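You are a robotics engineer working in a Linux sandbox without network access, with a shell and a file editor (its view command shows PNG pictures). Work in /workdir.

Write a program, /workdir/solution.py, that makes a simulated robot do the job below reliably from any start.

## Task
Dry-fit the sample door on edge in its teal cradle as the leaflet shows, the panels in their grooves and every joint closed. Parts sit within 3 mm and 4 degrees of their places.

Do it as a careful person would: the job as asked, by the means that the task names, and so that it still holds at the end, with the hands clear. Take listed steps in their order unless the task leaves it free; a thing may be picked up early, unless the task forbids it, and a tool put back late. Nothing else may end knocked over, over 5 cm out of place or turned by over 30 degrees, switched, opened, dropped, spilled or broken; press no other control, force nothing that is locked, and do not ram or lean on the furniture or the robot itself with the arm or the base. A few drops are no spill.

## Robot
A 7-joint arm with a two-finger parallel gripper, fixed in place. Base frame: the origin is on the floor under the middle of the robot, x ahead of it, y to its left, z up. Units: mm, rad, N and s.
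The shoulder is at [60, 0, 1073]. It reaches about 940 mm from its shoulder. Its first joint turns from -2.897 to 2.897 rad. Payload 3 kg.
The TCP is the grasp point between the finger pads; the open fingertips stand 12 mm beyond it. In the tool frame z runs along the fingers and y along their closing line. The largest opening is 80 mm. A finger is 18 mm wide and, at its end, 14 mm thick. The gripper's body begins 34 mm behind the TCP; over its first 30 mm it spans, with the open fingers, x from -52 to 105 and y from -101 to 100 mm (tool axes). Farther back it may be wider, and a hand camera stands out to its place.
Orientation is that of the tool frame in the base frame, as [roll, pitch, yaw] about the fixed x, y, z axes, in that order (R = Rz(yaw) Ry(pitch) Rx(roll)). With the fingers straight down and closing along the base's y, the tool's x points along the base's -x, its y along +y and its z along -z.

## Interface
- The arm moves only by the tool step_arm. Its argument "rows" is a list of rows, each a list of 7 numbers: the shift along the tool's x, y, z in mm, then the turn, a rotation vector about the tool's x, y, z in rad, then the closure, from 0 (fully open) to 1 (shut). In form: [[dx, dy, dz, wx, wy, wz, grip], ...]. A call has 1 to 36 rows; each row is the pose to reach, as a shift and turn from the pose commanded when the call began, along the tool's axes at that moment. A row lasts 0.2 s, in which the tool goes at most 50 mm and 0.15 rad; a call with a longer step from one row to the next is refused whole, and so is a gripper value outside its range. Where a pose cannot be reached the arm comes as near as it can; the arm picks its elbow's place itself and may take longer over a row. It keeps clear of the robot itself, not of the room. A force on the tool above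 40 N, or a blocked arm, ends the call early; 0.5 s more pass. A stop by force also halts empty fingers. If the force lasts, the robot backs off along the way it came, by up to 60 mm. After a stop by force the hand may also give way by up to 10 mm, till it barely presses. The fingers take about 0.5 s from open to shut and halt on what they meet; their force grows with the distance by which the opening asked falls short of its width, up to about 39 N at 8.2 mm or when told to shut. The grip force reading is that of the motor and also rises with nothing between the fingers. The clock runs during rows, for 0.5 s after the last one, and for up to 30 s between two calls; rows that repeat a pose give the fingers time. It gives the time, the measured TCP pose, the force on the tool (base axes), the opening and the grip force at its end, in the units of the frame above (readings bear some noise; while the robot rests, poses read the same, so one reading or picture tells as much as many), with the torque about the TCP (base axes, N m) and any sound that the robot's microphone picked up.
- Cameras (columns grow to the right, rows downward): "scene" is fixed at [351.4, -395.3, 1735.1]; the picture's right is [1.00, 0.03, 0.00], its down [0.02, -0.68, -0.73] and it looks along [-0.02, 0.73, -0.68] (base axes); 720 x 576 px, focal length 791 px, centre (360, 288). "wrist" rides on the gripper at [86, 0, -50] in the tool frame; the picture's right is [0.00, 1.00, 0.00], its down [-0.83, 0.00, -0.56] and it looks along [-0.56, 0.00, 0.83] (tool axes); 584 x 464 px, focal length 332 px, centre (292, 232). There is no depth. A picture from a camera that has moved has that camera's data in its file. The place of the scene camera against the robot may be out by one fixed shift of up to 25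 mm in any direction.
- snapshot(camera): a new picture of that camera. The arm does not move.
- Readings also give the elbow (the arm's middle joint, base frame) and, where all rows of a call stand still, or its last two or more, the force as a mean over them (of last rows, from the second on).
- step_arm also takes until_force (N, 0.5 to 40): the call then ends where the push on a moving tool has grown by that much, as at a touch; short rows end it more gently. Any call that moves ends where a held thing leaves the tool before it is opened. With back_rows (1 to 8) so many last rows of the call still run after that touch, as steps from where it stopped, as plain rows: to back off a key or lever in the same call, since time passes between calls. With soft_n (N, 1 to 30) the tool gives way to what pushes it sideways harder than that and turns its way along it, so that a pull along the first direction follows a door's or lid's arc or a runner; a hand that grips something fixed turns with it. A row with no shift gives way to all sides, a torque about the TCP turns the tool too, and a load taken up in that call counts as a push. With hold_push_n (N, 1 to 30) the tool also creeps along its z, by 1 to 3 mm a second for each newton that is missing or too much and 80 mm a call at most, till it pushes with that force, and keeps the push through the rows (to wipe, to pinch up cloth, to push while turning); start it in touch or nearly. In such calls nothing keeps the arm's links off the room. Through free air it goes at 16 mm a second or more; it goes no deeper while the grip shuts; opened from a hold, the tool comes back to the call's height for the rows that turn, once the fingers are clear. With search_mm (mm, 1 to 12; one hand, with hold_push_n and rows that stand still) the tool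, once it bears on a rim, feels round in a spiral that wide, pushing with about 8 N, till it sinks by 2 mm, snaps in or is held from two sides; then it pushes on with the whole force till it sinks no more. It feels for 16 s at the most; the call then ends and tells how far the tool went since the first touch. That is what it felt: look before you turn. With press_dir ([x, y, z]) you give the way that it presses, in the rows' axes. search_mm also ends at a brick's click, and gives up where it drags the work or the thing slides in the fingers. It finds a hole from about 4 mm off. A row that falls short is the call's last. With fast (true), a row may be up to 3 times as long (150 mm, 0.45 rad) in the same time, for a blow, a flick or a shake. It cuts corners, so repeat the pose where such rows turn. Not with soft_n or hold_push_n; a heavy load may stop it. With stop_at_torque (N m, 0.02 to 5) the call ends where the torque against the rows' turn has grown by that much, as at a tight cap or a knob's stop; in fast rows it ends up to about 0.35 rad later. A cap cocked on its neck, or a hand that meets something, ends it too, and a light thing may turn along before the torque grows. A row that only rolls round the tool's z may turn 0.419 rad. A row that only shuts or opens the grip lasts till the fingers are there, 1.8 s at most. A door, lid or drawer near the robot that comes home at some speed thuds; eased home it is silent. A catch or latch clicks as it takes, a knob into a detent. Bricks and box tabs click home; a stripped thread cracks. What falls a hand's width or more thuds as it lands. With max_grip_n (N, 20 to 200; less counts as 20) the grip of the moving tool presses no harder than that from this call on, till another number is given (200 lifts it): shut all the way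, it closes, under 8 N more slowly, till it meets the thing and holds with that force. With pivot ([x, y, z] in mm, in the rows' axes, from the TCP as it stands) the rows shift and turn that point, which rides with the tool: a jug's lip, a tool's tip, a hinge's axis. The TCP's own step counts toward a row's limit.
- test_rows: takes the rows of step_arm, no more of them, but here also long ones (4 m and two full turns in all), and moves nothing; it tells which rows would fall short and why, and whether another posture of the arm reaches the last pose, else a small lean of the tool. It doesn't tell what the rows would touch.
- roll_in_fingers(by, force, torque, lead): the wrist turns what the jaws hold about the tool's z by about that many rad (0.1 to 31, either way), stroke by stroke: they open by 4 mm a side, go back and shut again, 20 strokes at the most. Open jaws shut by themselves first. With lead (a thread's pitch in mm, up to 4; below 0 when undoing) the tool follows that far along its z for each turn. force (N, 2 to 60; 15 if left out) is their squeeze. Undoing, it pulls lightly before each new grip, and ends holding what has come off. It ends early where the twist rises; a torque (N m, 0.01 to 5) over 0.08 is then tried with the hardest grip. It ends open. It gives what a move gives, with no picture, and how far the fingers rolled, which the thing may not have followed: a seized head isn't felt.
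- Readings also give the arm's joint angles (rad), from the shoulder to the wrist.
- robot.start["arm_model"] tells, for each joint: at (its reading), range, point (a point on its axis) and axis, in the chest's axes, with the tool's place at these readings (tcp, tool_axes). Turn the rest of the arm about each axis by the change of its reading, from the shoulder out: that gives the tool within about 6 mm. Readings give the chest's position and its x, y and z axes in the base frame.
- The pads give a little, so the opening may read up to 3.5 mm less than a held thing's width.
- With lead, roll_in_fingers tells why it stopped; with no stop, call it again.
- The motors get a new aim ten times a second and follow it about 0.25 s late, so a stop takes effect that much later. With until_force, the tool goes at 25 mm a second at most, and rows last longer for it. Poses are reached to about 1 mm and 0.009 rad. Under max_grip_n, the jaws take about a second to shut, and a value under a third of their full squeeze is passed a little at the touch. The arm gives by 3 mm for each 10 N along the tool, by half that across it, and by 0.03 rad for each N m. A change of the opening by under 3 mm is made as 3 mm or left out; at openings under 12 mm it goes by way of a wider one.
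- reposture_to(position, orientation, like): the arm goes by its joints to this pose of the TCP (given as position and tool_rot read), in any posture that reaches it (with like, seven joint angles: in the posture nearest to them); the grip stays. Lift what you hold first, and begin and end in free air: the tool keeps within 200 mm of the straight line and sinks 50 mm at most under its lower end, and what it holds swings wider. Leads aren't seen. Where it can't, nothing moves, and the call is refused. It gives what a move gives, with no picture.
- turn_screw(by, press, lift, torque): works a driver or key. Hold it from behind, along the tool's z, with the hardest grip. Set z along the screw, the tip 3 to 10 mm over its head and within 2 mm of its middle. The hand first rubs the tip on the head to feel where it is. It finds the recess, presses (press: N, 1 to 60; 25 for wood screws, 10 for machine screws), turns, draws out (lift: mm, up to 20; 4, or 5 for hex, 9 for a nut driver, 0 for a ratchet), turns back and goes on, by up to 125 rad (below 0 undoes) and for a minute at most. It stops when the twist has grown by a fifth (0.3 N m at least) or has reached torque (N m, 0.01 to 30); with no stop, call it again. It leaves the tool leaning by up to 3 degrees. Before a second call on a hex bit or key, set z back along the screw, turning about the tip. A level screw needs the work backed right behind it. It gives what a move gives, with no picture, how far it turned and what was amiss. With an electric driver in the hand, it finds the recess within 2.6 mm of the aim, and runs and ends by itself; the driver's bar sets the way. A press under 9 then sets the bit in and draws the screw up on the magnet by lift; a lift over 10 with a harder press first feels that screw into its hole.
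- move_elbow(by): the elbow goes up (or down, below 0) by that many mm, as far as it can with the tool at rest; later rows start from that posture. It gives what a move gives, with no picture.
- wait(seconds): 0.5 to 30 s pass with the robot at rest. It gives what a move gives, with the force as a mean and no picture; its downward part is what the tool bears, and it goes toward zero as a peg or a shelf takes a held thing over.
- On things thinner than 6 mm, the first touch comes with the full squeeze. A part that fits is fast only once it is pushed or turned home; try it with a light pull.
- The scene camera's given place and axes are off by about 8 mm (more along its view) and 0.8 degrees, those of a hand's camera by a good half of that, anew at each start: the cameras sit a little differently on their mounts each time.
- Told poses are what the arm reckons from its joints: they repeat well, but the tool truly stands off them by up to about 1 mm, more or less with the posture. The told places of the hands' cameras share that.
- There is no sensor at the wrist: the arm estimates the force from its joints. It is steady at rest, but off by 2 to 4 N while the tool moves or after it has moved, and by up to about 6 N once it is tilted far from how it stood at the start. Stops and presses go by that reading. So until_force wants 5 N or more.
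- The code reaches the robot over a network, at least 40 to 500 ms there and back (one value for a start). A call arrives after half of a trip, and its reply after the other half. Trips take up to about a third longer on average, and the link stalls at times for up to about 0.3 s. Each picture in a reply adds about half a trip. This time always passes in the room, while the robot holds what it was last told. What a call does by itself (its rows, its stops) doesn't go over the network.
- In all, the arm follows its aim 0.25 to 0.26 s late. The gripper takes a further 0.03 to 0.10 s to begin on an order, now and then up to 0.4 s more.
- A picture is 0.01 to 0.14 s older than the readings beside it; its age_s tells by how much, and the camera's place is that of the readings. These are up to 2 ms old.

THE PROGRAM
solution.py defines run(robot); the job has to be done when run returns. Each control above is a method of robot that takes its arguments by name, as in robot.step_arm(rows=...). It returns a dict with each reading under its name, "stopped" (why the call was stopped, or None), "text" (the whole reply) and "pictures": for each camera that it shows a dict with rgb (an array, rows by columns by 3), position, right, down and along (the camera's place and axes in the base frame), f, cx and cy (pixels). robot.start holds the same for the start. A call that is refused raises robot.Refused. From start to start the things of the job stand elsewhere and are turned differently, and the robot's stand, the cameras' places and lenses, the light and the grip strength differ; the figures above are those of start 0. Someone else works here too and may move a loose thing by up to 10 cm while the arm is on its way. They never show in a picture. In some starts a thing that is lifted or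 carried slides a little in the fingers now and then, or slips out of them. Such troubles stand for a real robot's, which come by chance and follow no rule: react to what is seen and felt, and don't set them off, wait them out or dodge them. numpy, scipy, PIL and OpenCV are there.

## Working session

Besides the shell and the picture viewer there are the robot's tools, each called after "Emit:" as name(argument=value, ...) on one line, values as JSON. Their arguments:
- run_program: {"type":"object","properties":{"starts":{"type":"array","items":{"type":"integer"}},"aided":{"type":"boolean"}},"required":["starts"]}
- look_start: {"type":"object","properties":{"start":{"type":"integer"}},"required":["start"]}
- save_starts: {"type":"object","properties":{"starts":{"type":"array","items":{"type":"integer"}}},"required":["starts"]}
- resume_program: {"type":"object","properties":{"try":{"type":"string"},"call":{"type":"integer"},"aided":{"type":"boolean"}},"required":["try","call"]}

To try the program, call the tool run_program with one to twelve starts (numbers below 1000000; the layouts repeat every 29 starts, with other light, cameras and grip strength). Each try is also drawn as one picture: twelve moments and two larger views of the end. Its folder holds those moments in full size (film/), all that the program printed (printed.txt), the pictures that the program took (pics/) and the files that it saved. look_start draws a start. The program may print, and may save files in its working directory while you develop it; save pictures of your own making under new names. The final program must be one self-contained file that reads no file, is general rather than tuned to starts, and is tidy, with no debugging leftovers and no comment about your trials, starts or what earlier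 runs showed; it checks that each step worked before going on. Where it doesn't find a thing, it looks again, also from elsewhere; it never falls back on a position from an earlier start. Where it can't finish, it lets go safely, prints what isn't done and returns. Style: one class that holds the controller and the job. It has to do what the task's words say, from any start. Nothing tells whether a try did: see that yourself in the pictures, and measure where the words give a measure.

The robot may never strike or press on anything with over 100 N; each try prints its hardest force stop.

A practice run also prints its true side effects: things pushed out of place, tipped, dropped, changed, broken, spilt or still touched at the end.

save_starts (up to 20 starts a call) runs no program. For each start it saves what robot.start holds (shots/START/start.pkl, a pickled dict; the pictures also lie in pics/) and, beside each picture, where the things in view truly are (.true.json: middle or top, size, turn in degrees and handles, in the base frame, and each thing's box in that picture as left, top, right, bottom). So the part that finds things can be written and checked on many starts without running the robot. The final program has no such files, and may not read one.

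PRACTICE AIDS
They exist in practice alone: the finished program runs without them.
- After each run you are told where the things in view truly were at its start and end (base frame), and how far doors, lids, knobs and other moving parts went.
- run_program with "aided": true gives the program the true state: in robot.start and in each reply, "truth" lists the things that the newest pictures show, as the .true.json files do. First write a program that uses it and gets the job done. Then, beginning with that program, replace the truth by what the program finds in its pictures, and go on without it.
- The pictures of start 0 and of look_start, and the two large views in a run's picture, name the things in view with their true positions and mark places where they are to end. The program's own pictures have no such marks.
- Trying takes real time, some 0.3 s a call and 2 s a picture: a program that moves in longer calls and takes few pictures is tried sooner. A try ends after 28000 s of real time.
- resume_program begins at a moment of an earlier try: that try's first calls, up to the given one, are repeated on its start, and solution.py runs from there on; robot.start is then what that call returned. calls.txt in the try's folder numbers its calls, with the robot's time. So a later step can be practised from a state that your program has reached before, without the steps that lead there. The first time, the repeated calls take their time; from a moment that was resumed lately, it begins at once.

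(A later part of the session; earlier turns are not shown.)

```bash
cd /workdir/dev && cat p5_grasp.py p6_job.py
```

```text
# ---------------------------------------------------------------- grasps

HAND = hand_boxes()
TOP = {"bottom stile": 22.5, "top stile": 22.5, "end rail": 55.0, "mid rail": 55.0, "panel": 64.5}
HALF_TURNS = [np.eye(4), turn(x=180), turn(y=180), turn(z=180)]


def option(cost, pose, settled, width, opening, flip=None):
    """A way to hold a part: the tool's pose in the part's frame as it comes, and once the pads have squared the part."""
    return SimpleNamespace(cost=cost, pose=pose, settled=settled, width=width, opening=opening, flip=flip)


def top_grasps(part):
    """Grasps from above across the thickness of a part that stands on edge."""
    width = 6.0 if part.kind == "panel" else 19.0
    if "stile" in part.kind:
        places, depths, rolls = (0, -30, 30), (18, 13, 9, 6), (0, -3, 3, -5.5, 5.5, -8, 8)
    else:
        places, depths, rolls = (0,), (24 if part.kind == "panel" else 18, 14), (0,)
    options = []
    for x, depth, roll, heading, tilt in product(places, depths, rolls, (0, 180), (0, -12, 12, -24, 24)):
        poses = (shift(x, 0, TOP[part.kind] - depth) @ turn(z=heading) @ turn(x=r) @ turn(y=tilt) @ turn(x=180)
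                 for r in (roll, 0))
        cost = abs(x) / 15 + abs(roll) / 4 + abs(tilt) / 8 + (depths[0] - depth) / 12 + (depth < 8) / 2
        options.append(option(cost, *poses, width, width + 22))
    return options


def flat_grasps(part, places, leans, rolls):
    """Grasps across the width of a lying rail; `lean` is the fingers' angle to its length, 90 being square."""
    options = []
    for flip in (flip for flip in HALF_TURNS if (part.pose @ flip)[2, 1] < 0):
        for (i, place), (j, lean), roll, lift in product(enumerate(places), enumerate(leans), rolls, (4, 6.5, 9)):
            poses = [flip @ shift(0, -lift, place) @ turn(z=r) @ turn(x=lean) @ turn(z=-90) @ turn(x=180) for r in (roll, 0)]
            options += [option(0.5 * i + 0.5 * j + abs(roll) / 4 + k + (lift - 4) / 3, *poses, 45.0, opening, flip)
                        for k, opening in enumerate((72, 60, 53)) if opening > 50 + abs(roll) / 3]
    return options


def moving_grasps(part):
    """All grasps by which a stile or a lying rail can be moved elsewhere."""
    if "stile" in part.kind:
        return top_grasps(part)
    return flat_grasps(part, (0, 15, -15, 30, -30, 40, -40, 48, -48), (90, 75, 105, 60, 120, 50), (0, -6, 6, -12, 12))


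def easy_grasps(rail):
    """A few grasps of a lying rail that leave the fingers plenty of room."""
    return [grasp for grasp in flat_grasps(rail, (0, 35, -35), (90, 60, 120), (0,)) if grasp.opening > 70]


def fingertip_presses(part):
    """Ways to put both fingertips on the upper face of a lying part; wide apart they steer it best."""
    half = 3.0 if part.kind == "panel" else 9.5
    spreads = [(56, 0, 0)] + [(22, place, 0) for place in (-25, 25)] + list(product([12], (0, -30, 30), (-45, 45, 90)))
    options = []
    for flip in (flip for flip in HALF_TURNS if (part.pose @ flip)[2, 1] < 0):
        for (opening, place, yaw), lean in product(spreads, (0, 20, -20, 35, -35, 48, -48)):
            pose = (flip @ shift(0, -half, place) @ turn(y=yaw) @ turn(z=lean) @ turn(x=-90)
                    @ shift(-9 * np.sign(lean), 0, -11.5))
            options.append(option(abs(lean) / 30 - opening / 15 + abs(place) / 30, pose, pose, 0.0, opening))
    return sorted(options, key=lambda press: press.cost)


def hand_is_clear(poses, opening, obstacles, margin=1.0):
    """For each tool pose, whether fingers and hand keep clear of the obstacles."""
    poses = np.reshape(poses, (-1, 4, 4))
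    near = np.linalg.norm(obstacles[0][:, :3, 3] - poses[:, :3, 3].mean(0), axis=1) - np.linalg.norm(obstacles[1], axis=1)
    near = near < 250 + np.linalg.norm(np.ptp(poses[:, :3, 3], axis=0))
    obstacles = obstacles[0][near], obstacles[1][near]
    if not near.any():
        return np.ones(len(poses), bool)
    return (clearance(poses, finger_boxes(opening), obstacles) > margin) & (clearance(poses, HAND, obstacles) > margin + 3)

# ---------------------------------------------------------------- the job

TABLE = body("table", np.eye(4))
BOARD_BELOW_SHOULDER = 341.0
HOVER = 70.0
SWING_HEIGHT = 130.0
MOST_MOVES = 45
MOST_MISHAPS = 8
SURVEY = [([0, -30, 0], 430, -90, 0), ([-300, -30, 0], 420, -90, 5), ([-300, -60, 0], 400, 150, 30),
          ([-60, -60, 0], 400, 150, 30), ([230, -50, 30], 420, 180, 15)]
SEARCH = [([300, -30, 0], 420, -90, 5), ([0, 90, 0], 380, 180, 25), ([-120, 90, 0], 380, 0, 25),
          ([0, -150, 0], 380, -90, 0), ([-450, 40, 0], 420, -90, 0)]
STILE_SPOTS = [(216, 95), (-230, 105), (200, -135), (-200, -135), (0, -135), (260, -135), (-260, -135)]
RAIL_SPOTS = [0, 90, -90, 180, 45, -45, 135, -150, 250, -210, 320, -280]
FRONT = ([0, 0, 115], 300, -90, -25)
LEAFLET = [SimpleNamespace(name=name, kind=kind, pose=pose) for name, kind, pose in (
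    ("bottom stile", "bottom stile", shift(z=STILE_TOP - 22.5)),
    ("left end rail", "end rail", shift(-137.5, 0, MIDDLE)),
    ("left panel", "panel", shift(-68.75, 0, MIDDLE - 0.5)),
    ("mid rail", "mid rail", shift(z=MIDDLE)),
    ("right end rail", "end rail", shift(137.5, 0, MIDDLE) @ turn(z=180)),
    ("right panel", "panel", shift(68.75, 0, MIDDLE - 0.5)),
    ("top stile", "top stile", shift(z=MIDDLE + 77.5)))]
FINISHED = [body(step.kind, shift(0, y, 3) @ step.pose) for step in LEAFLET[:-1] for y in (-4, 4)]


def camera_pose(target, distance, heading, tilt):
    """The tool's pose from which the hand camera looks at the target."""
    return (shift(*target) @ turn(z=heading) @ turn(y=-tilt) @ turn(x=180)
            @ shift(0.561 * distance - 86, 0, 50 - 0.828 * distance))


def same_poses(kind, pose):
    """The poses in which an upright part looks the same as in this one."""
    return [pose] if kind == "end rail" else [pose, pose @ turn(z=180)]


def upright(part):
    return part.pose[2, 2] > 0.9


def in_door(part):
    x, y, z = part.pose[:3, 3]
    return upright(part) and abs(y) < 0.1 * z + 3 and abs(x) < 150


def in_place(part, step):
    """Whether a part sits home; one that is only just put in has to be closer than one that was passed before."""
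    limit = 2.6 if part.kind == "panel" or part.step is step else 1.6
    offsets = [apart(part.pose, pose) for pose in same_poses(step.kind, step.pose)]
    return part.kind == step.kind and any(distance < limit and angle < 2.5 for distance, angle in offsets)


def lift_to_clear(kind, pose, others):
    """How far a part has to be above this pose to be free of everything."""
    lifts = np.arange(0, 200, 2.0)
    gaps = clearance([shift(z=z) @ pose for z in lifts], boxes_of([body(kind, np.eye(4))]), boxes_of(others))
    return lifts[gaps < 3].max(initial=0) + 3


def stays_up(start, end):
    """Whether a part that is dragged like this stays on the board, or on the table if it lies there."""
    on_board = [(np.abs(pose[:2, 3]) < limit).all() for pose, limit in ((start, [440, 160]), (end, [425, 145]))]
    return on_board[1] or not on_board[0] and end[1, 3] > -180


class Mishap(Exception):
    """Something did not go as planned; the scene has to be looked over before going on."""


class DoorFitter:
    """Moves the arm, keeps track of the parts and works through the leaflet."""

    def __init__(self, robot):
        self.robot = robot
        self.arm = arm_model(robot.start)
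        self.reading = robot.start
        self.frame = np.eye(4)      # the kit frame in the base frame
        self.aim = self.tool        # the tool pose last commanded, in the base frame
        self.mount = np.eye(4)      # the hand camera's mounting error
        self.bias = np.eye(4)       # where the tool truly is, seen from its told pose
        self.closure = 0.0
        self.fixtures = [KIT, TABLE]
        self.parts = []
        self.held = None
        self.errand = None          # the plan by which the held part was taken
        self.gripped = None         # the held part's pose in the tool frame when the fingers shut
        self.in_hand = None         # the same as last measured

    # ------------------------------------------------------------ state

    @property
    def tool(self):
        """The tool's pose as the arm tells it."""
        pose = shift(*self.reading["position"])
        pose[:3, :3] = Rotation.from_euler("xyz", self.reading["tool_rot"]).as_matrix()
        return inv(self.frame) @ pose

    @property
    def joints(self):
        return np.array(self.reading["joint angles"])

    @property
    def gap(self):
        return self.reading["finger_gap"]

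    def around(self, part=None):
        """All known bodies but this one."""
        return [b for b in self.fixtures + self.parts if b is not part]

    def steps_left(self):
        return [step for step in LEAFLET if not any(part.step is step for part in self.parts)]

    def take_note(self, reply):
        self.reading = reply
        if self.held:
            self.held.pose = self.tool @ self.bias @ self.in_hand
            if self.gap < self.errand.grasp.width - 4:
                part, self.held = self.held, None
                part.pose = self.errand.origin
                raise Mishap(f"the {part.kind} slipped out of the fingers")

    # ------------------------------------------------------------ moving

    def glide(self, goal, pace=25.0, touch=None):
        """Moves the tool straight to the goal, `pace` mm a row; tells whether something stopped it."""
        while True:
            start = self.aim
            twist = to_twist(inv(start) @ self.frame @ goal)
            count = int(max(np.linalg.norm(twist[:3]) / pace, np.linalg.norm(twist[3:]) / 0.08)) + 1
            shares = np.arange(1, min(count, 36) + 1) / count
            rows = [[*(twist * share).tolist(), self.closure] for share in shares]
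            self.reading = self.robot.step_arm(rows=rows, **({"until_force": touch} if touch else {}))
            stopped, reached = bool(self.reading["stopped"]), self.frame @ self.tool
            gone = (inv(start) @ reached)[:3, 3] @ twist[:3] / max(twist[:3] @ twist[:3], 1.0)
            self.aim = start @ from_twist(twist * (np.clip(gone, 0, 1) if stopped else shares[-1]))
            if stopped and apart(self.aim, reached)[0] > 2:
                self.aim = reached
            self.take_note(self.reading)
            if stopped and "blocked" in self.reading["stopped"]:
                raise Mishap("the arm was blocked")
            if stopped or count <= 36:
                return stopped

    def move(self, goal, pace=25.0, touch=None):
        """Glides through what should be free air, and makes sure of getting there."""
        for _ in range(2):
            if self.glide(goal, pace, touch):
                raise Mishap(f"the arm was stopped: {self.reading['stopped']}")
            if apart(self.tool, goal)[0] < 3:
                return
            log("short", to_twist(inv(goal) @ self.tool), self.reading["force"])
            self.aim = self.frame @ self.tool
        raise Mishap("the arm did not get where it was sent")

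    def rise(self, height, pace=10.0):
        self.move(shift(z=height) @ inv(self.frame) @ self.aim, pace)

    def set_fingers(self, opening):
        closure = float(np.clip(1 - opening / 80, 0, 1))
        if closure != self.closure:
            self.closure = closure
            self.take_note(self.robot.step_arm(rows=[[0, 0, 0, 0, 0, 0, closure]] * 2))

    def follow(self, poses, joints):
        """Joint angles for poses close to the posture `joints`, or None if one is out of reach."""
        solved, arrived = solve_joints(self.arm, self.frame @ np.array(poses), np.tile(joints, (len(poses), 1)), 24, 0.15)
        return solved if arrived.all() and joint_room(self.arm, solved).min() > LEAST_ROOM else None

    def has_room(self, tools, margin):
        """For each tool pose, whether the hand keeps this margin, and what it holds enough more to slide in the fingers."""
        obstacles = boxes_of(self.around(self.held))
        room = hand_is_clear(tools, self.gap, obstacles, margin)
        if self.held:
            room &= clearance(tools @ self.in_hand, boxes_of([body(self.held.kind, np.eye(4))]), obstacles) > margin + 20
        return room

    def headroom(self, pose):
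        """How far the tool has to be above this pose to swing freely."""
        heights = max(0.0, SWING_HEIGHT - pose[2, 3]) + np.arange(0, 241, 20.0)
        return heights[self.has_room(np.array([shift(z=z) @ pose for z in heights]), 15).argmax()]

    def swings_clear(self, start, end):
        tools, points, _ = forward(self.arm, np.linspace(start, end, 10 + int(20 * np.abs(end - start).max())))
        return (link_clearance(apply(inv(self.frame), points), boxes_of(self.around(self.held))).min() > 12
                and self.has_room(inv(self.frame) @ tools, 12).all())

    def find_way(self, start, end):
        """The shortest clear way between two postures, if any, through postures drawn towards a point high over the board."""
        shoulder = apply(inv(self.frame), self.arm.points[0])
        hub = apply(self.frame, shoulder + [*-450 * shoulder[:2] / np.linalg.norm(shoulder[:2]), 150])
        stops = np.repeat(np.linspace(start, end, 5), 5, axis=0)
        poses = forward(self.arm, stops)[0]
        poses[:, :3, 3] += np.tile([0.12, 0.25, 0.45, 0.7, 1.0], 5)[:, None] * (hub - poses[:, :3, 3]) * [0.3, 0.3, 1]
        stops = np.clip(solve_joints(self.arm, poses, stops, 16, 0.1)[0], self.arm.low + LEAST_ROOM, self.arm.high - LEAST_ROOM)
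        stops = np.vstack([start, end, stops])
        lengths = 1 + np.linalg.norm(stops[:, None] - stops, axis=2)
        while True:
            onward, way = dijkstra(lengths, indices=1, return_predecessors=True)[1], [0]
            if onward[0] < 0:
                return None
            while way[-1] != 1:
                way.append(onward[way[-1]])
            blocked = next(((a, b) for a, b in zip(way, way[1:]) if not self.swings_clear(stops[a], stops[b])), None)
            if blocked is None:
                return stops[way[1:]]
            lengths[blocked] = lengths[blocked[::-1]] = 0

    def swing(self, joints, splits=3):
        """Goes to a posture by the joints; if that is refused, in parts, and the shortest of those straight."""
        pose = forward(self.arm, joints[None])[0][0]
        try:
            self.reading = self.robot.reposture_to(
                position=pose[:3, 3].tolist(), like=joints.tolist(),
                orientation=Rotation.from_matrix(pose[:3, :3]).as_euler("xyz").tolist())
        except self.robot.Refused:
            if splits:
                self.swing((self.joints + joints) / 2, splits - 1)
                self.swing(joints, splits - 1)
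            else:
                self.move(inv(self.frame) @ pose)
            return
        astray = self.reading["stopped"] or apart(pose, self.frame @ self.tool)[0] > 3
        self.aim = self.frame @ self.tool if astray else pose
        self.take_note(self.reading)
< truncated lines 301-449 >
...hift(z=z) @ pose for z in (12, 35, HOVER)]
            if not (hand_is_clear(pose, opening, obstacles)[0] and hand_is_clear(way, opening, obstacles).all()):
                return None
            if place.tobytes() not in lifts:
                lifts[place.tobytes()] = max(HOVER, lift_to_clear(part.kind, place, others) + 35)
            key = (*np.round(pose[:3, :3].ravel() * 20), *np.round(pose[:3, 3] / 10))
            if key not in reachable:
                reachable[key] = self.posture_above(pose, lifts[place.tobytes()], obstacles, self.joints)
            return reachable[key]

        for grasp in sorted(grasps, key=lambda g: g.cost):
            start = posture(part.pose, grasp.pose, grasp.opening)
            for target in [] if start is None else targets(grasp) if targets else [None]:
                end = start if target is None else posture(target, grasp.settled, grasp.width + 14)
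                if end is not None:
                    return SimpleNamespace(part=part, grasp=grasp, origin=part.pose, start=start, target=target, end=end)
        return None

    def hover(self, plan):
        """Goes over a part, measures it from close by and sets the fingers."""
        part, grasp = plan.part, plan.grasp
        self.set_fingers(80)
        self.travel(shift(z=HOVER) @ part.pose @ grasp.pose, plan.start)
        sigma = [2, 2, 0.4, 1, 0.4, 2] if upright(part) else [3, 1.5, 3, 2, 3, 2]
        found = best_fit([self.look()], part.kind, [part.pose], self.neighbours(part), sigma, (8, 6, 4, 3, 2, 1.5))
        log("hover", part.kind, found.support, to_twist(inv(part.pose) @ found.pose), found.pose[:3, 3])
        if found.support < 0.4:
            raise Mishap(f"the {part.kind} is no longer where it was")
        part.pose = plan.origin = found.pose
        self.set_fingers(grasp.opening)

    def pick(self, plan):
        part, grasp = plan.part, plan.grasp
        log("pick", part.kind, grasp.cost, grasp.opening, part.pose[:3, 3], to_twist(grasp.pose))
        self.hover(plan)
        goal = part.pose @ grasp.pose @ inv(self.bias)
        self.move(shift(z=35) @ goal)
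        self.move(goal, 4, 10)
        self.set_fingers(0)
        log("gap", self.gap, self.reading["grip_force"], self.reading["force"])
        if not -3.5 < self.gap - grasp.width < 2:
            raise Mishap(f"the fingers missed the {part.kind}")
        offset = to_twist(inv(self.tool @ self.bias) @ part.pose @ grasp.pose) * [1, 0, 1, 0, 1, 0]
        self.held, self.errand, part.step = part, plan, None
        self.gripped = self.in_hand = from_twist(offset) @ inv(grasp.settled)

    def tool_for(self, pose):
        """The told tool pose that brings the held part to this pose."""
        return pose @ inv(self.in_hand) @ inv(self.bias)

    def carry(self, pose, joints):
        """Lifts the held part out and brings it over a pose; gives the height from which it enters there."""
        others = self.around(self.held)
        self.rise(lift_to_clear(self.held.kind, self.held.pose, others) + 35, 8)
        entry = lift_to_clear(self.held.kind, pose, others)
        self.travel(shift(z=entry + 35) @ pose @ inv(self.in_hand), joints)
        self.check_hold()
        return entry

    def lower(self, pose):
        """Lines the held part up over a pose and lowers it till it bears on something; gives the height that is left."""
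        drop = self.held.pose[2, 3] - pose[2, 3]
        self.glide(self.tool_for(shift(z=drop) @ pose), 4, 12)
        self.glide(self.tool_for(shift(z=-7) @ pose), 2 if drop < 30 else 3.5, 10)
        log("lower", self.held.pose[:3, 3] - pose[:3, 3], self.reading["force"], bool(self.reading["stopped"]))
        return self.held.pose[2, 3] - pose[2, 3]

    def seat(self, pose, entry):
        """Puts the held part down from `entry` mm above; in the door, it tries a little aside if it stops short.

        A part that stops short all the same, and not by a tenon's length, has shifted in the fingers.
        """
        self.glide(self.tool_for(shift(z=entry + 3) @ pose), 8, 12)
        self.check_hold()
        left = self.lower(pose)
        if in_door(body(self.held.kind, pose)):
            for aside in ((0, 1.5), (0, -1.5), (2, 0), (-2, 0), (0, 3), (0, -3), (0, 0)):
                if left > 3.5:
                    self.rise(12, 5)
                    left = self.lower(shift(*aside) @ pose)
            if 7 < left < 11:
                raise Mishap(f"the {self.held.kind} would not go in")
        if left > 33:
            raise Mishap(f"something is in the way of the {self.held.kind}")
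        self.held.pose = pose

    def nudge(self, pose):
        """Rights the held part, shifts it along the groove and presses it down."""
        self.check_hold()
        self.glide(self.tool_for(shift(self.held.pose[0, 3] - pose[0, 3], 0, 1.5) @ pose), 2, 10)
        self.lower(pose)

    def release(self):
        part, self.held = self.held, None
        self.set_fingers(self.errand.grasp.width + 14)
        self.rise(45)
        if part.pose[2, 2] < -0.9 and "stile" not in part.kind:
            part.pose = part.pose @ turn(x=180)

    def place(self, pose, joints):
        """Brings the held part to a pose from above and lets go."""
        self.seat(pose, self.carry(pose, joints))
        self.release()

    def transfer(self, plan):
        self.pick(plan)
        self.place(plan.target, plan.end)

    def let_go(self):
        """Frees the hand after a mishap: what it holds goes back where it came from, or else straight down."""
        if not self.held:
            self.set_fingers(min(self.gap + 14, 80))
            self.rise(60)
            return
        try:
            self.place(self.errand.origin, self.errand.start)
        except Mishap:
            if self.held:
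                self.lower(shift(z=-self.held.pose[2, 3]) @ self.held.pose)
                self.release()

    # ------------------------------------------------------------ lying rails

    def plan_stand_up(self, step, rail):
        """Plans to stand a lying rail in the groove: at its place if the fingers have room there, else beside it."""
        grasps = flat_grasps(rail, (40, 30, 48, 20), (45, 50, 40, 55), (0,))
        for grasp in grasps:
            grasp.cost += 3 * (step.kind == "end rail" and grasp.flip[0, 0] * step.pose[0, 0] < 0)
        spots = [shift(x, 0, MIDDLE) for x in (55 if step.kind == "mid rail" else step.pose[0, 3], 55, -55)]
        standing = [TABLE] + [part for part in self.parts if in_door(part) and part.kind != "bottom stile"]
        spots = [spot for spot in spots if gap_between([body(rail.kind, spot)], standing) > 10][:1]
        return self.plan(rail, grasps, lambda grasp: [spot @ inv(grasp.flip) for spot in spots]) if spots else None

    def handy(self, part, pose):
        """Whether a part that is put down like this can be taken easily when its turn comes."""
        start, part.pose = part.pose, pose
        if gap_between([part], [other for other in self.parts if other is not part]) < 25:
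            plan = None
        elif "stile" in part.kind:
            plan = self.plan(part, top_grasps(part), extra=FINISHED)
        else:
            plan = self.plan_stand_up(next(s for s in self.steps_left() + LEAFLET if s.kind == part.kind), part)
        part.pose = start
        return plan is not None and plan.grasp.cost < 5

    def move_aside(self, part):
        """Moves a stile or a lying rail to a free spot; tells whether a way was found."""
        if "stile" in part.kind:
            spots = [shift(x, y, 22.5) @ turn(z=180 * (part.pose[0, 0] < 0)) for x, y in STILE_SPOTS]
        else:
            spots = [shift(x, -118, 9.5) @ turn(z=yaw) @ turn(x=90 * np.sign(part.pose[2, 1]))
                     for x, yaw in product(RAIL_SPOTS, (0, 180, 35, 215, -35, 145))]
        handy = cache(lambda i: self.handy(part, spots[i]))
        plan = self.plan(part, moving_grasps(part), lambda grasp: (spot for i, spot in enumerate(spots) if handy(i)))
        if plan:
            self.transfer(plan)
        return bool(plan)

    def plan_drag(self, part, good):
        """Plans to drag a lying part under the fingertips to a place nearby where `good()` holds."""
        start, obstacles = part.pose, boxes_of(self.around(part))
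        own = boxes_of([body(part.kind, np.eye(4))])
        least = min(clearance(shift(z=3) @ start, own, obstacles)[0], 2.5) - 0.5
        presses = list(islice(filter(None, (self.plan(part, [press]) for press in fingertip_presses(part))), 8))
        moves = sorted(product((25, 50, 90), range(0, 360, 45), (0, 30, -30, 60, -60)), key=lambda m: m[0] + abs(m[2]))
        for distance, heading, yaw in moves if presses and not good() else []:
            step = turn(z=heading)[:3, 0] * distance
            way = np.array([shift(*start[:3, 3] + share * step) @ turn(z=share * yaw) @ shift(*-start[:3, 3]) @ start
                            for share in np.linspace(0, 1, 8)])
            if not stays_up(start, way[-1]) or clearance(shift(z=3) @ way, own, obstacles).min() < least:
                continue
            plan = next((plan for plan in presses if hand_is_clear(way @ plan.grasp.pose, plan.grasp.opening, obstacles).all()
                         and self.follow(way @ plan.grasp.pose, plan.start) is not None), None)
            part.pose = way[-1]
            worthwhile = plan and good()
            part.pose = start
            if worthwhile:
                plan.target = way[-1]
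                return plan
        return None

    def drag(self, plan):
        part, press = plan.part, plan.grasp.pose
        log("drag", part.kind, part.pose[:3, 3], plan.target[:3, 3], apart(part.pose, plan.target), plan.grasp.opening, plan.grasp.cost)
        self.hover(plan)
        self.move(shift(z=12) @ part.pose @ press)
        if not self.glide(shift(z=-8) @ part.pose @ press, 2, 7):
            raise Mishap(f"the fingers missed the {part.kind}")
        depth = (self.tool - part.pose @ press)[2, 3] - 4.5
        self.glide(shift(z=depth) @ part.pose @ press, 2)
        self.glide(shift(z=depth) @ plan.target @ press, 4)
        log("dragged", depth, self.reading["force"], self.reading["stopped"])
        part.pose = plan.target
        self.rise(45)
        self.survey()

    def fetch(self, parts):
        """Makes one of these parts easier to grip, by moving it or what is in its way; tells whether that could be done."""
        nearby = [p for p in self.parts if all(p is not part for part in parts) and gap_between([p], parts) < 60]
        free = [part for part in parts + nearby if part.kind != "panel" and not in_door(part)
                and not self.covered(part) and (self.shut_in(part) or not self.handy(part, part.pose))]
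        if any(self.move_aside(part) for part in free):
            return True
        for rail in (part for part in free if "rail" in part.kind):
            plan = self.plan_drag(rail, lambda: self.plan(rail, easy_grasps(rail)))
            if plan:
                self.drag(plan)
                return True
        return False

    def shut_in(self, part):
        """Whether the door would be in the arm's way to this part later on."""
        return not (in_door(part) or part.kind == "panel" or self.plan(part, moving_grasps(part), extra=FINISHED))

    def covered(self, part):
        others = [p for p in self.parts if p is not part and p.pose[2, 3] > part.pose[2, 3] + 3]
        return bool(others) and gap_between([body(part.kind, shift(z=12) @ part.pose)], others) < -3

    def raise_rail(self, step, rails):
        """Stands one of these rails up, or else works towards that."""
        plans = [plan for plan in (self.plan_stand_up(step, rail) for rail in rails if not self.covered(rail)) if plan]
        if plans:
            self.transfer(min(plans, key=lambda plan: plan.grasp.cost))
        elif not self.fetch(rails):
            raise Mishap(f"no {step.kind} can be gripped")

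    # ------------------------------------------------------------ the steps

    def put_in(self, step, part):
        """Brings an upright part to its place from above; one that is nearly there is first tried with a nudge."""
        targets = sorted(same_poses(step.kind, step.pose), key=lambda pose: apart(pose, part.pose)[1])
        offset = np.abs(part.pose - step.pose)[:3, 3]
        part.nudged = not part.nudged and (offset < [7, 15, 3]).all() and apart(part.pose, targets[0])[1] < 10
        plan = self.plan(part, top_grasps(part), lambda grasp: targets[:1] if part.nudged else targets)
        if plan is None:
            if not self.fetch([part]):
                raise Mishap(f"the {part.kind} can't be gripped")
        elif part.nudged:
            self.pick(plan)
            self.nudge(plan.target)
            self.release()
        else:
            self.transfer(plan)

    def advance(self, step):
        """Makes one move towards having this step done."""
        if step is LEAFLET[1] and any(self.shut_in(part) and self.fetch([part]) for part in self.parts):
            return
        parts = [part for part in self.parts if part.kind == step.kind and not part.step]
        standing = [part for part in parts if upright(part)]
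        lids = [part for part in self.parts if part.kind == "top stile" and in_door(part)]
        if lids and parts and step is not LEAFLET[-1]:
            if not self.move_aside(lids[0]):
                raise Mishap("the top stile can't be taken off again")
        elif standing:
            self.put_in(step, min(standing, key=lambda part: apart(part.pose, step.pose)[0]))
        elif parts and "rail" in step.kind:
            self.raise_rail(step, parts)
        else:
            raise Mishap(f"no {step.kind} is to be seen")
        if not self.inspect():
            raise Mishap("a part of the door is not where it was put")

    def work(self):
        """Works through the leaflet; after a mishap it frees the hand and looks everything over before going on."""
        mishaps, upset = 0, False
        for _ in range(MOST_MOVES):
            try:
                if upset:
                    self.let_go()
                if not self.parts:
                    self.find_kit()
                elif upset:
                    self.survey()
                upset = False
                if not self.steps_left() or mishaps > MOST_MISHAPS:
                    break
                log("STEP", self.steps_left()[0].name)
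                self.advance(self.steps_left()[0])
            except Mishap as mishap:
                print(f"Mishap: {mishap}.")
                log("MISHAP", mishap)
                mishaps, upset = mishaps + 1, True
        if upset:
            with suppress(Mishap):
                self.let_go()
        left = ", ".join(step.name for step in self.steps_left())
        print(f"Not done: {left}." if left else "The door is dry-fitted.")
        log("END", left, mishaps)


def run(robot):
    DoorFitter(robot).work()
```

```bash
cd /workdir/dev && sed -n 218,385p p6_job.py
```

```text
            if splits:
                self.swing((self.joints + joints) / 2, splits - 1)
                self.swing(joints, splits - 1)
            else:
                self.move(inv(self.frame) @ pose)
            return
        astray = self.reading["stopped"] or apart(pose, self.frame @ self.tool)[0] > 3
        self.aim = self.frame @ self.tool if astray else pose
        self.take_note(self.reading)
        if self.reading["stopped"]:
            raise Mishap(f"the arm was stopped: {self.reading['stopped']}")

    def travel(self, goal, joints):
        """Goes to a pose with the given posture: straight up out of tight places, across, and straight down."""
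        for extra in (0, 70, 140):
            up, down = self.headroom(self.tool) + extra / 3, self.headroom(goal) + extra
            if up > 1:
                self.rise(up, 25)
            end = solve_joints(self.arm, self.frame @ shift(z=down) @ goal, joints[None], 24, 0.15 * bool(down))[0][0]
            way = self.find_way(self.joints, end)
            if way is not None:
                break
        else:
            raise Mishap("no clear way was found")
        self.bias = np.eye(4)
        for stop in way:
            for between in np.linspace(self.joints, stop, 2 + int(np.abs(stop - self.joints)[:6].max() / 1.7))[1:]:
                self.swing(between)
        if apart(inv(self.frame) @ self.aim, goal)[0] > 0.5:
            self.move(goal)

    def posture_above(self, pose, rise, obstacles, near):
        """Joint angles `rise` above a tool pose, if the arm can come straight down from there to the pose."""
        for joints in postures(self.arm, self.frame @ pose, near)[:4]:
            path = self.follow([shift(z=z) @ pose for z in (0, rise / 2, rise)], joints)
            if path is not None and link_clearance(apply(inv(self.frame), forward(self.arm, path)[1]), obstacles).min() > 3:
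                return path[-1]
        return None

    # ------------------------------------------------------------ looking

    def look(self):
        """A picture from the hand, lined up with the kit and with the bottom stile once that is fitted."""
        view = make_view(self.robot.snapshot(camera="wrist")["pictures"]["wrist"], self.frame, self.tool, self.gap, self.mount)
        fit([view], [body("kit", np.eye(4), FIXED)], self.fixtures[2:] + self.parts, [5, 3, 2, 1.5], settle=True)
        self.bias = inv(view.tool) @ true_tool(view)
        return view

    def go_to_look(self, target, distance, heading, tilt):
        obstacles = boxes_of(self.around(self.held))
        for turned, tilted in product((0, 25, -25, 50, -50), (0, 12, -12)):
            pose = camera_pose(target, distance, heading + turned, tilt + tilted)
            joints = self.posture_above(pose, 0, obstacles, self.joints)
            if joints is not None and hand_is_clear(pose, 80, obstacles, 15)[0]:
                self.travel(pose, joints)
                return True
        return False

    def glimpse_kit(self):
        """The kit's rough place and the leaflet from the scene camera; the arm moves aside if it hides the cradle."""
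        shoulder, picture = self.arm.points[0], self.robot.start["pictures"]["scene"]
        for aside in (-0.5, 1.0, -0.5):
            scene = make_view(picture, np.eye(4))
            score, rough = find_cradle(scene, shoulder, shoulder[2] - BOARD_BELOW_SHOULDER)
            if score > 0.3:
                kit = body("kit", rough, [20, 20, 15, 1, 1, 3])
                fit([scene], [kit], [], [12, 9, 7, 5, 3, 2, 1.5])
                scene.camera = inv(kit.pose) @ scene.camera
                self.frame, self.fixtures = rough, [KIT, TABLE, find_leaflet([scene], [KIT])]
                return
            self.rise(max(0.0, shoulder[2] + 100 - self.aim[2, 3]), 25)
            self.swing(self.joints + [aside, 0, 0, 0, 0, 0, 0])
            picture = self.robot.snapshot(camera="scene")["pictures"]["scene"]
        raise Mishap("the cradle is not to be seen")

    def find_kit(self):
        """Sets the kit frame and the hand camera's mounting from a round of pictures, and finds the parts in them."""
        self.glimpse_kit()
        shots = [(self.robot.snapshot(camera="wrist")["pictures"]["wrist"], self.frame @ self.tool)
                 for spot in SURVEY if self.go_to_look(*spot)]
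        if not shots:
            raise Mishap("the kit is out of reach")
        mount = mount_from_pads([make_view(picture, np.eye(4), tool) for picture, tool in shots])
        views = [make_view(picture, np.eye(4), tool, 80, mount) for picture, tool in shots]
        rough = find_cradle(views[0], self.arm.points[0], self.frame[2, 3])[1]
        kit = body("kit", rough, [20, 20, 10, 0.01, 0.01, 3])
        fit(views[:1], [kit], [], [10, 7, 5, 3])
        fit(views, [kit], [], [12, 9, 6])
        fit(views, [kit], [], [6, 5, 4, 3, 2, 1.5, 1.5], settle=True, mounting=True)
        log("kit", edge_support(views, kit, []), to_twist(views[0].mount), self.fixtures[2])
        if edge_support(views, kit, [])[0] < 0.45:
            raise Mishap("the cradle could not be measured")
        self.frame, self.mount = kit.pose, views[0].mount
        for view in views:
            view.told, view.tool, view.camera = (inv(self.frame) @ p for p in (view.told, view.tool, view.camera))
        self.take_stock(views)

    def take_stock(self, views):
        """Finds the parts outside the door anew, looking from further places while some are missing."""
        fitted = [part for part in self.parts if in_door(part)]
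        last_seen = [part for part in self.parts if not in_door(part)]
        self.parts = fitted + find_parts(views, fitted, last_seen)
        if len(self.parts) < len(LEAFLET):
            more = [self.look() for spot in SEARCH if self.go_to_look(*spot)]
            self.parts += find_parts(views + more, self.parts, last_seen)
        log("stock", self.parts)

    def survey(self):
        """Looks the whole board over."""
        self.inspect()
        self.take_stock([self.look() for spot in SURVEY if self.go_to_look(*spot)])
        if any(in_door(part) and not part.step for part in self.parts):
            self.inspect()

    def neighbours(self, part):
        """The bodies that may hide this part."""
        return [b for b in self.around(part) if b is not TABLE]

    def check_hold(self):
        """Measures how the part sits in the fingers."""
        view = self.look()
        self.held.pose = true_tool(view) @ self.gripped
        found = fit_in_hand(view, self.held, self.errand.grasp.width, self.neighbours(self.held))
        log("hold", found.kind, found.support, to_twist(inv(true_tool(view)) @ found.pose @ inv(self.gripped)), found.pose[:3, 3])
        if found.support > 0.4:
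            self.in_hand = inv(true_tool(view)) @ found.pose
        self.held.pose = true_tool(view) @ self.in_hand

    def inspect(self):
        """Measures the door's parts from the front; forgets those that have gone and tells whether all were there."""
        self.set_fingers(80)
        self.go_to_look(*FRONT)
        view = self.look()
        fitted = [part for part in self.parts if in_door(part)]
        for part in fitted:
            height = next(step.pose[2, 3] for step in LEAFLET if step.kind == part.kind)
            part.pose = shift(part.pose[0, 3], 0, height) @ turn(z=180 * (part.pose[0, 0] < 0))
        for part in sorted(fitted, key=lambda part: -part.pose[2, 3]):
            closed = any(other.step is LEAFLET[-1] and other is not part for other in fitted)
            found = fit_in_door(view, part, self.neighbours(part), 0.35 if closed else 0.55)
            part.pose = found.pose
            part.step = next((step for step in LEAFLET if in_place(part, step)), None)
            log("inspect", part.kind, found.support, found.pose[:3, 3], np.degrees(np.arccos(min(1, found.pose[2, 2]))), bool(part.step))
            if found.support < 0.35:
                self.parts = [other for other in self.parts if other is not part]
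        return all(any(part is other for other in self.parts) for part in fitted)

    # ------------------------------------------------------------ picking and placing

    def plan(self, part, grasps, targets=None, extra=()):
        """The cheapest grasp that works where the part is and at one of `targets(grasp)`, or None."""
        others = self.around(part) + list(extra)
        obstacles = boxes_of(others)
        reachable, lifts = {}, {}

        def posture(place, hold, opening):
            pose = place @ hold
            way = [shift(z=z) @ pose for z in (12, 35, HOVER)]
            if not (hand_is_clear(pose, opening, obstacles)[0] and hand_is_clear(way, opening, obstacles).all()):
                return None
            if place.tobytes() not in lifts:
                lifts[place.tobytes()] = max(HOVER, lift_to_clear(part.kind, place, others) + 35)
            key = (*np.round(pose[:3, :3].ravel() * 20), *np.round(pose[:3, 3] / 10))
            if key not in reachable:
                reachable[key] = self.posture_above(pose, lifts[place.tobytes()], obstacles, self.joints)
            return reachable[key]

        for grasp in sorted(grasps, key=lambda g: g.cost):
```

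Emit:
run_program(starts=[100,101,102,103,104,105,106,107,108,109,110,111], aided=false)

```text
start 100: the program ran to its end; ended at 633 s after 230 calls; force stops 0; side effects: none; picture: runs/019_start100/film.png
truly, at the start (base frame, mm): door stile middle [546.0, 114.0, 754.0], turned 103.0 degrees; door stile middle [770.0, 90.0, 754.0], turned -90.0 degrees; end rail middle [775.0, 295.0, 741.0], turned 121.0 degrees; mid rail middle [671.0, 436.0, 741.0], turned -45.0 degrees; end rail middle [531.0, 356.0, 741.0], turned -179.0 degrees; door panel middle [600.0, -220.0, 796.0], turned -90.0 degrees; door panel middle [710.0, -220.0, 796.0], turned -90.0 degrees
truly, at the end (base frame, mm): door stile middle [575.0, 121.0, 747.0], turned 102.0 degrees; door stile middle [770.0, 90.0, 754.0], turned -90.0 degrees; end rail middle [775.0, 295.0, 741.0], turned 121.0 degrees; mid rail middle [671.0, 436.0, 741.0], turned -45.0 degrees; end rail middle [531.0, 356.0, 741.0], turned -179.0 degrees; door panel middle [600.0, -220.0, 796.0], turned -90.0 degrees; door panel middle [710.0, -220.0, 796.0], turned -90.0 degrees
Mishap: the bottom stile slipped out of the fingers.
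Mishap: no bottom stile is to be seen.
Mishap: no bottom stile is to be seen.
Mishap: no bottom stile is to be seen.
Mishap: no bottom stile is to be seen.
Mishap: no bottom stile is to be seen.
Mishap: no bottom stile is to be seen.
Mishap: no bottom stile is to be seen.
Mishap: no bottom stile is to be seen.
Not done: bottom stile, left end rail, left panel, mid rail, right end rail, right panel, top stile.
calls 230 real 797 | 230 END bottom stile, left end rail, left panel, mid rail, right end rail, right panel, top stile 9

start 101: the program ran to its end; ended at 462 s after 246 calls; force stops 0; side effects: none; picture: runs/019_start101/film.png
truly, at the start (base frame, mm): door stile middle [435.0, 350.0, 754.0], turned -45.0 degrees; door stile middle [587.0, 502.0, 754.0], turned -45.0 degrees; end rail middle [114.0, 669.0, 739.0], turned 161.0 degrees; mid rail middle [295.0, 419.0, 741.0], turned 60.0 degrees; end rail middle [339.0, 770.0, 741.0], turned -166.0 degrees; door panel middle [686.0, 163.0, 796.0], turned -45.0 degrees; door panel middle [764.0, 240.0, 796.0], turned -45.0 degrees
truly, at the end (base frame, mm): door stile middle [510.0, 424.0, 764.0], turned -45.0 degrees; door stile middle [510.0, 424.0, 919.0], turned -45.0 degrees; end rail middle [412.0, 522.0, 842.0], turned -45.0 degrees; mid rail middle [509.0, 424.0, 842.0], turned -45.0 degrees; end rail middle [607.0, 327.0, 842.0], turned 135.0 degrees; door panel middle [558.0, 376.0, 841.0], turned -45.0 degrees; door panel middle [461.0, 473.0, 841.0], turned -45.0 degrees; door cradle middle [509.0, 424.0, 777.0], turned -45.0 degrees; sample door kit board middle [509.0, 424.0, 743.0], turned -45.0 degrees
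The door is dry-fitted.
calls 246 real 679 | 246 END  0

start 102: the program ran to its end; ended at 467 s after 287 calls; force stops 0; side effects: none; picture: runs/019_start102/film.png
truly, at the start (base frame, mm): door stile middle [518.0, 183.0, 754.0], turned 83.0 degrees; door stile middle [770.0, 240.0, 754.0], turned -90.0 degrees; end rail middle [477.0, 392.0, 735.0], turned 143.0 degrees; mid rail middle [647.0, 576.0, 741.0], turned 1.0 degrees; end rail middle [511.0, 516.0, 741.0], turned -36.0 degrees; door panel middle [600.0, -70.0, 796.0], turned -90.0 degrees; door panel middle [710.0, -70.0, 796.0], turned -90.0 degrees; door cradle middle [660.0, 240.0, 777.0], turned -90.0 degrees; sample door kit board middle [660.0, 240.0, 743.0], turned -90.0 degrees
truly, at the end (base frame, mm): door stile middle [660.0, 240.0, 764.0], turned 90.0 degrees; door stile middle [660.0, 239.0, 919.0], turned -90.0 degrees; end rail middle [660.0, 102.0, 842.0], turned 90.0 degrees; mid rail middle [660.0, 241.0, 842.0], turned 90.0 degrees; end rail middle [660.0, 378.0, 842.0], turned -90.0 degrees; door panel middle [660.0, 172.0, 841.0], turned -90.0 degrees; door panel middle [660.0, 309.0, 841.0], turned -90.0 degrees; door cradle middle [660.0, 240.0, 777.0], turned -90.0 degrees; sample door kit board middle [660.0, 240.0, 743.0], turned -90.0 degrees
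Mishap: the mid rail is no longer where it was.
The door is dry-fitted.
calls 287 real 701 | 287 END  1

start 103: the program ran to its end; ended at 540 s after 315 calls; force stops 0; side effects: none; picture: runs/019_start103/film.png
truly, at the start (base frame, mm): door stile middle [293.0, 421.0, 754.0], turned -45.0 degrees; door stile middle [445.0, 573.0, 754.0], turned -45.0 degrees; end rail middle [181.0, 805.0, 741.0], turned -17.0 degrees; mid rail middle [294.0, 768.0, 741.0], turned 49.0 degrees; end rail middle [37.0, 692.0, 748.0], turned -135.0 degrees; door panel middle [544.0, 233.0, 796.0], turned -45.0 degrees; door panel middle [622.0, 311.0, 796.0], turned -45.0 degrees; door cradle middle [368.0, 495.0, 777.0], turned -45.0 degrees; sample door kit board middle [368.0, 495.0, 743.0], turned -45.0 degrees
truly, at the end (base frame, mm): door stile middle [368.0, 495.0, 764.0], turned -45.0 degrees; door stile middle [368.0, 495.0, 919.0], turned -45.0 degrees; end rail middle [270.0, 593.0, 842.0], turned -45.0 degrees; mid rail middle [368.0, 495.0, 842.0], turned -44.0 degrees; end rail middle [465.0, 398.0, 842.0], turned 135.0 degrees; door panel middle [416.0, 447.0, 841.0], turned -45.0 degrees; door panel middle [319.0, 544.0, 841.0], turned -45.0 degrees; door cradle middle [368.0, 495.0, 777.0], turned -45.0 degrees; sample door kit board middle [368.0, 495.0, 743.0], turned -45.0 degrees
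Mishap: the mid rail is no longer where it was.
The door is dry-fitted.
calls 315 real 792 | 315 END  1

start 104: the program ran to its end; ended at 785 s after 442 calls; force stops 0; side effects: none; picture: runs/019_start104/film.png
truly, at the start (base frame, mm): door stile middle [315.0, 473.0, 754.0], turned 127.0 degrees; door stile middle [552.0, 608.0, 754.0], turned -45.0 degrees; end rail middle [69.0, 730.0, 741.0], turned -79.0 degrees; mid rail middle [147.0, 626.0, 741.0], turned -6.0 degrees; end rail middle [236.0, 782.0, 741.0], turned -171.0 degrees; door panel middle [651.0, 269.0, 796.0], turned -45.0 degrees; door panel middle [728.0, 346.0, 796.0], turned -45.0 degrees; door cradle middle [474.0, 530.0, 777.0], turned -45.0 degrees; sample door kit board middle [474.0, 530.0, 743.0], turned -45.0 degrees
truly, at the end (base frame, mm): door stile middle [474.0, 530.0, 764.0], turned 135.0 degrees; door stile middle [657.0, 505.0, 754.0], turned -44.0 degrees; end rail middle [376.0, 628.0, 842.0], turned -45.0 degrees; mid rail middle [472.0, 532.0, 842.0], turned -46.0 degrees; end rail middle [571.0, 433.0, 842.0], turned 135.0 degrees; door panel middle [522.0, 482.0, 841.0], turned -45.0 degrees; door panel middle [424.0, 580.0, 841.0], turned -45.0 degrees; door cradle middle [474.0, 530.0, 777.0], turned -45.0 degrees; sample door kit board middle [474.0, 530.0, 743.0], turned -45.0 degrees; sample door leaflet middle [676.0, 709.0, 853.0], turned -46.0 degrees
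Mishap: the top stile slipped out of the fingers.
Mishap: the mid rail would not go in.
Mishap: the mid rail slipped out of the fingers.
Mishap: the top stile can't be gripped.
Mishap: the top stile can't be gripped.
Mishap: the top stile can't be gripped.
Mishap: the top stile can't be gripped.
Mishap: the top stile can't be gripped.
Mishap: the top stile can't be gripped.
Not done: top stile.
calls 442 real 1126 | 442 END top stile 9

start 105: the program ran to its end; ended at 705 s after 341 calls; force stops 0; side effects: none; picture: runs/019_start105/film.png
truly, at the start (base frame, mm): door stile middle [482.0, -43.0, 754.0], turned 75.0 degrees; door stile middle [720.0, 140.0, 754.0], turned -90.0 degrees; end rail middle [704.0, 353.0, 741.0], turned 152.0 degrees; mid rail middle [662.0, 489.0, 741.0], turned -90.0 degrees; end rail middle [460.0, 475.0, 741.0], turned 149.0 degrees; door panel middle [550.0, -170.0, 796.0], turned -90.0 degrees; door panel middle [660.0, -170.0, 796.0], turned -90.0 degrees; door cradle middle [610.0, 140.0, 777.0], turned -90.0 degrees; sample door kit board middle [610.0, 140.0, 743.0], turned -90.0 degrees
truly, at the end (base frame, mm): door stile middle [610.0, 140.0, 764.0], turned 90.0 degrees; door stile middle [610.0, 140.0, 919.0], turned -90.0 degrees; end rail middle [610.0, 4.0, 842.0], turned 89.0 degrees; mid rail middle [610.0, 141.0, 842.0], turned 90.0 degrees; end rail middle [610.0, 278.0, 842.0], turned -90.0 degrees; door panel middle [610.0, 73.0, 841.0], turned -90.0 degrees; door panel middle [610.0, 210.0, 841.0], turned -90.0 degrees; door cradle middle [610.0, 140.0, 777.0], turned -90.0 degrees; sample door kit board middle [610.0, 140.0, 743.0], turned -90.0 degrees
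Mishap: the top stile slipped out of the fingers.
Mishap: the end rail slipped out of the fingers.
Mishap: the end rail slipped out of the fingers.
The door is dry-fitted.
calls 341 real 951 | 341 END  3

start 106: the program ran to its end; ended at 427 s after 258 calls; force stops 0; side effects: none; picture: runs/019_start106/film.png
truly, at the start (base frame, mm): door stile middle [562.0, 119.0, 754.0], turned 95.0 degrees; door stile middle [820.0, 90.0, 754.0], turned -90.0 degrees; end rail middle [837.0, 390.0, 743.0], turned -57.0 degrees; mid rail middle [574.0, 479.0, 741.0], turned -128.0 degrees; end rail middle [643.0, 482.0, 756.0], turned 174.0 degrees; door panel middle [650.0, -220.0, 796.0], turned -90.0 degrees; door panel middle [760.0, -220.0, 796.0], turned -90.0 degrees; door cradle middle [710.0, 90.0, 777.0], turned -90.0 degrees; sample door kit board middle [710.0, 90.0, 743.0], turned -90.0 degrees
truly, at the end (base frame, mm): door stile middle [710.0, 90.0, 764.0], turned 90.0 degrees; door stile middle [710.0, 89.0, 919.0], turned -90.0 degrees; end rail middle [710.0, -47.0, 842.0], turned 91.0 degrees; mid rail middle [710.0, 91.0, 842.0], turned 90.0 degrees; end rail middle [710.0, 228.0, 842.0], turned -90.0 degrees; door panel middle [710.0, 23.0, 841.0], turned -90.0 degrees; door panel middle [710.0, 160.0, 841.0], turned -90.0 degrees; door cradle middle [710.0, 90.0, 777.0], turned -90.0 degrees; sample door kit board middle [710.0, 90.0, 743.0], turned -90.0 degrees
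The door is dry-fitted.
calls 258 real 685 | 258 END  0

start 107: the program ran to its end; ended at 572 s after 350 calls; force stops 0; side effects: none; picture: runs/019_start107/film.png
truly, at the start (base frame, mm): door stile middle [501.0, 305.0, 754.0], turned -30.0 degrees; door stile middle [481.0, 679.0, 754.0], turned -45.0 degrees; end rail middle [11.0, 781.0, 741.0], turned 167.0 degrees; mid rail middle [56.0, 749.0, 741.0], turned 170.0 degrees; end rail middle [129.0, 668.0, 741.0], turned -113.0 degrees; door panel middle [580.0, 339.0, 796.0], turned -45.0 degrees; door panel middle [658.0, 417.0, 796.0], turned -45.0 degrees; door cradle middle [403.0, 601.0, 777.0], turned -45.0 degrees; sample door kit board middle [403.0, 601.0, 743.0], turned -45.0 degrees
truly, at the end (base frame, mm): door stile middle [403.0, 602.0, 764.0], turned -45.0 degrees; door stile middle [404.0, 601.0, 919.0], turned -45.0 degrees; end rail middle [501.0, 504.0, 842.0], turned 135.0 degrees; mid rail middle [403.0, 601.0, 842.0], turned -45.0 degrees; end rail middle [305.0, 699.0, 842.0], turned -45.0 degrees; door panel middle [451.0, 553.0, 841.0], turned -45.0 degrees; door panel middle [354.0, 651.0, 841.0], turned -45.0 degrees; door cradle middle [403.0, 601.0, 777.0], turned -45.0 degrees; sample door kit board middle [403.0, 601.0, 743.0], turned -45.0 degrees
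The door is dry-fitted.
calls 350 real 868 | 350 END  0

start 108: the program ran to its end; ended at 473 s after 246 calls; force stops 0; side effects: none; picture: runs/019_start108/film.png
truly, at the start (base frame, mm): door stile middle [323.0, 282.0, 742.0], turned -47.0 degrees; door stile middle [445.0, 573.0, 754.0], turned -45.0 degrees; end rail middle [165.0, 789.0, 741.0], turned -80.0 degrees; mid rail middle [-28.0, 687.0, 741.0], turned -19.0 degrees; end rail middle [284.0, 783.0, 741.0], turned 128.0 degrees; door panel middle [544.0, 233.0, 796.0], turned -45.0 degrees; door panel middle [622.0, 311.0, 796.0], turned -45.0 degrees; door cradle middle [368.0, 495.0, 777.0], turned -45.0 degrees; sample door kit board middle [368.0, 495.0, 743.0], turned -45.0 degrees
truly, at the end (base frame, mm): door stile middle [368.0, 495.0, 764.0], turned -45.0 degrees; door stile middle [369.0, 494.0, 919.0], turned -45.0 degrees; end rail middle [465.0, 398.0, 842.0], turned 135.0 degrees; mid rail middle [368.0, 496.0, 842.0], turned 135.0 degrees; end rail middle [270.0, 593.0, 842.0], turned -45.0 degrees; door panel middle [416.0, 447.0, 841.0], turned -45.0 degrees; door panel middle [319.0, 544.0, 841.0], turned -45.0 degrees; door cradle middle [368.0, 495.0, 777.0], turned -45.0 degrees; sample door kit board middle [368.0, 495.0, 743.0], turned -45.0 degrees
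The door is dry-fitted.
calls 246 real 712 | 246 END  0

start 109: the program ran to its end; ended at 389 s after 224 calls; force stops 0; side effects: none; picture: runs/019_start109/film.png
truly, at the start (base frame, mm): door stile middle [346.0, 375.0, 754.0], turned 126.0 degrees; door stile middle [481.0, 537.0, 754.0], turned -45.0 degrees; end rail middle [301.0, 750.0, 741.0], turned 139.0 degrees; mid rail middle [195.0, 780.0, 741.0], turned -50.0 degrees; end rail middle [110.0, 558.0, 741.0], turned -108.0 degrees; door panel middle [580.0, 198.0, 796.0], turned -45.0 degrees; door panel middle [658.0, 276.0, 796.0], turned -45.0 degrees; door cradle middle [403.0, 460.0, 777.0], turned -45.0 degrees; sample door kit board middle [403.0, 460.0, 743.0], turned -45.0 degrees
truly, at the end (base frame, mm): door stile middle [403.0, 460.0, 764.0], turned 135.0 degrees; door stile middle [403.0, 460.0, 919.0], turned -45.0 degrees; end rail middle [306.0, 557.0, 842.0], turned -45.0 degrees; mid rail middle [403.0, 460.0, 842.0], turned 135.0 degrees; end rail middle [501.0, 362.0, 842.0], turned 135.0 degrees; door panel middle [451.0, 412.0, 841.0], turned -45.0 degrees; door panel middle [354.0, 508.0, 841.0], turned -45.0 degrees; door cradle middle [403.0, 460.0, 777.0], turned -45.0 degrees; sample door kit board middle [403.0, 460.0, 743.0], turned -45.0 degrees
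The door is dry-fitted.
calls 224 real 600 | 224 END  0

start 110: the program ran to its end; ended at 524 s after 334 calls; force stops 0; side effects: none; picture: runs/019_start110/film.png
truly, at the start (base frame, mm): door stile middle [320.0, 325.0, 754.0], turned -38.0 degrees; door stile middle [445.0, 502.0, 754.0], turned -45.0 degrees; end rail middle [208.0, 733.0, 741.0], turned 63.0 degrees; mid rail middle [-21.0, 636.0, 741.0], turned -133.0 degrees; end rail middle [85.0, 739.0, 741.0], turned -40.0 degrees; door panel middle [544.0, 163.0, 796.0], turned -45.0 degrees; door panel middle [622.0, 240.0, 796.0], turned -45.0 degrees
truly, at the end (base frame, mm): door stile middle [368.0, 424.0, 764.0], turned -45.0 degrees; door stile middle [368.0, 424.0, 919.0], turned -45.0 degrees; end rail middle [270.0, 522.0, 842.0], turned -45.0 degrees; mid rail middle [368.0, 424.0, 842.0], turned 135.0 degrees; end rail middle [465.0, 327.0, 842.0], turned 135.0 degrees; door panel middle [416.0, 376.0, 841.0], turned -45.0 degrees; door panel middle [319.0, 474.0, 841.0], turned -45.0 degrees; door cradle middle [368.0, 424.0, 777.0], turned -45.0 degrees; sample door kit board middle [368.0, 424.0, 743.0], turned -45.0 degrees
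Mishap: a part of the door is not where it was put.
The door is dry-fitted.
calls 334 real 805 | 334 END  1

start 111: the program ran to its end; ended at 684 s after 433 calls; force stops 0; side effects: none; picture: runs/019_start111/film.png
truly, at the start (base frame, mm): door stile middle [547.0, -320.0, 754.0], turned 45.0 degrees; door stile middle [714.0, -445.0, 754.0], turned -135.0 degrees; end rail middle [910.0, -43.0, 741.0], turned -134.0 degrees; mid rail middle [840.0, -100.0, 753.0], turned 174.0 degrees; end rail middle [812.0, -6.0, 741.0], turned 161.0 degrees; door panel middle [375.0, -544.0, 796.0], turned -135.0 degrees; door panel middle [453.0, -622.0, 796.0], turned -135.0 degrees; door cradle middle [636.0, -368.0, 777.0], turned -135.0 degrees; sample door kit board middle [636.0, -368.0, 743.0], turned -135.0 degrees
truly, at the end (base frame, mm): door stile middle [637.0, -367.0, 764.0], turned 45.0 degrees; door stile middle [636.0, -368.0, 919.0], turned -135.0 degrees; end rail middle [539.0, -465.0, 842.0], turned 45.0 degrees; mid rail middle [637.0, -367.0, 842.0], turned -135.0 degrees; end rail middle [734.0, -270.0, 842.0], turned -135.0 degrees; door panel middle [587.0, -416.0, 841.0], turned -135.0 degrees; door panel middle [686.0, -318.0, 841.0], turned -135.0 degrees; door cradle middle [636.0, -368.0, 777.0], turned -135.0 degrees; sample door kit board middle [636.0, -368.0, 743.0], turned -135.0 degrees
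The door is dry-fitted.
calls 433 real 1020 | 433 END  0
```

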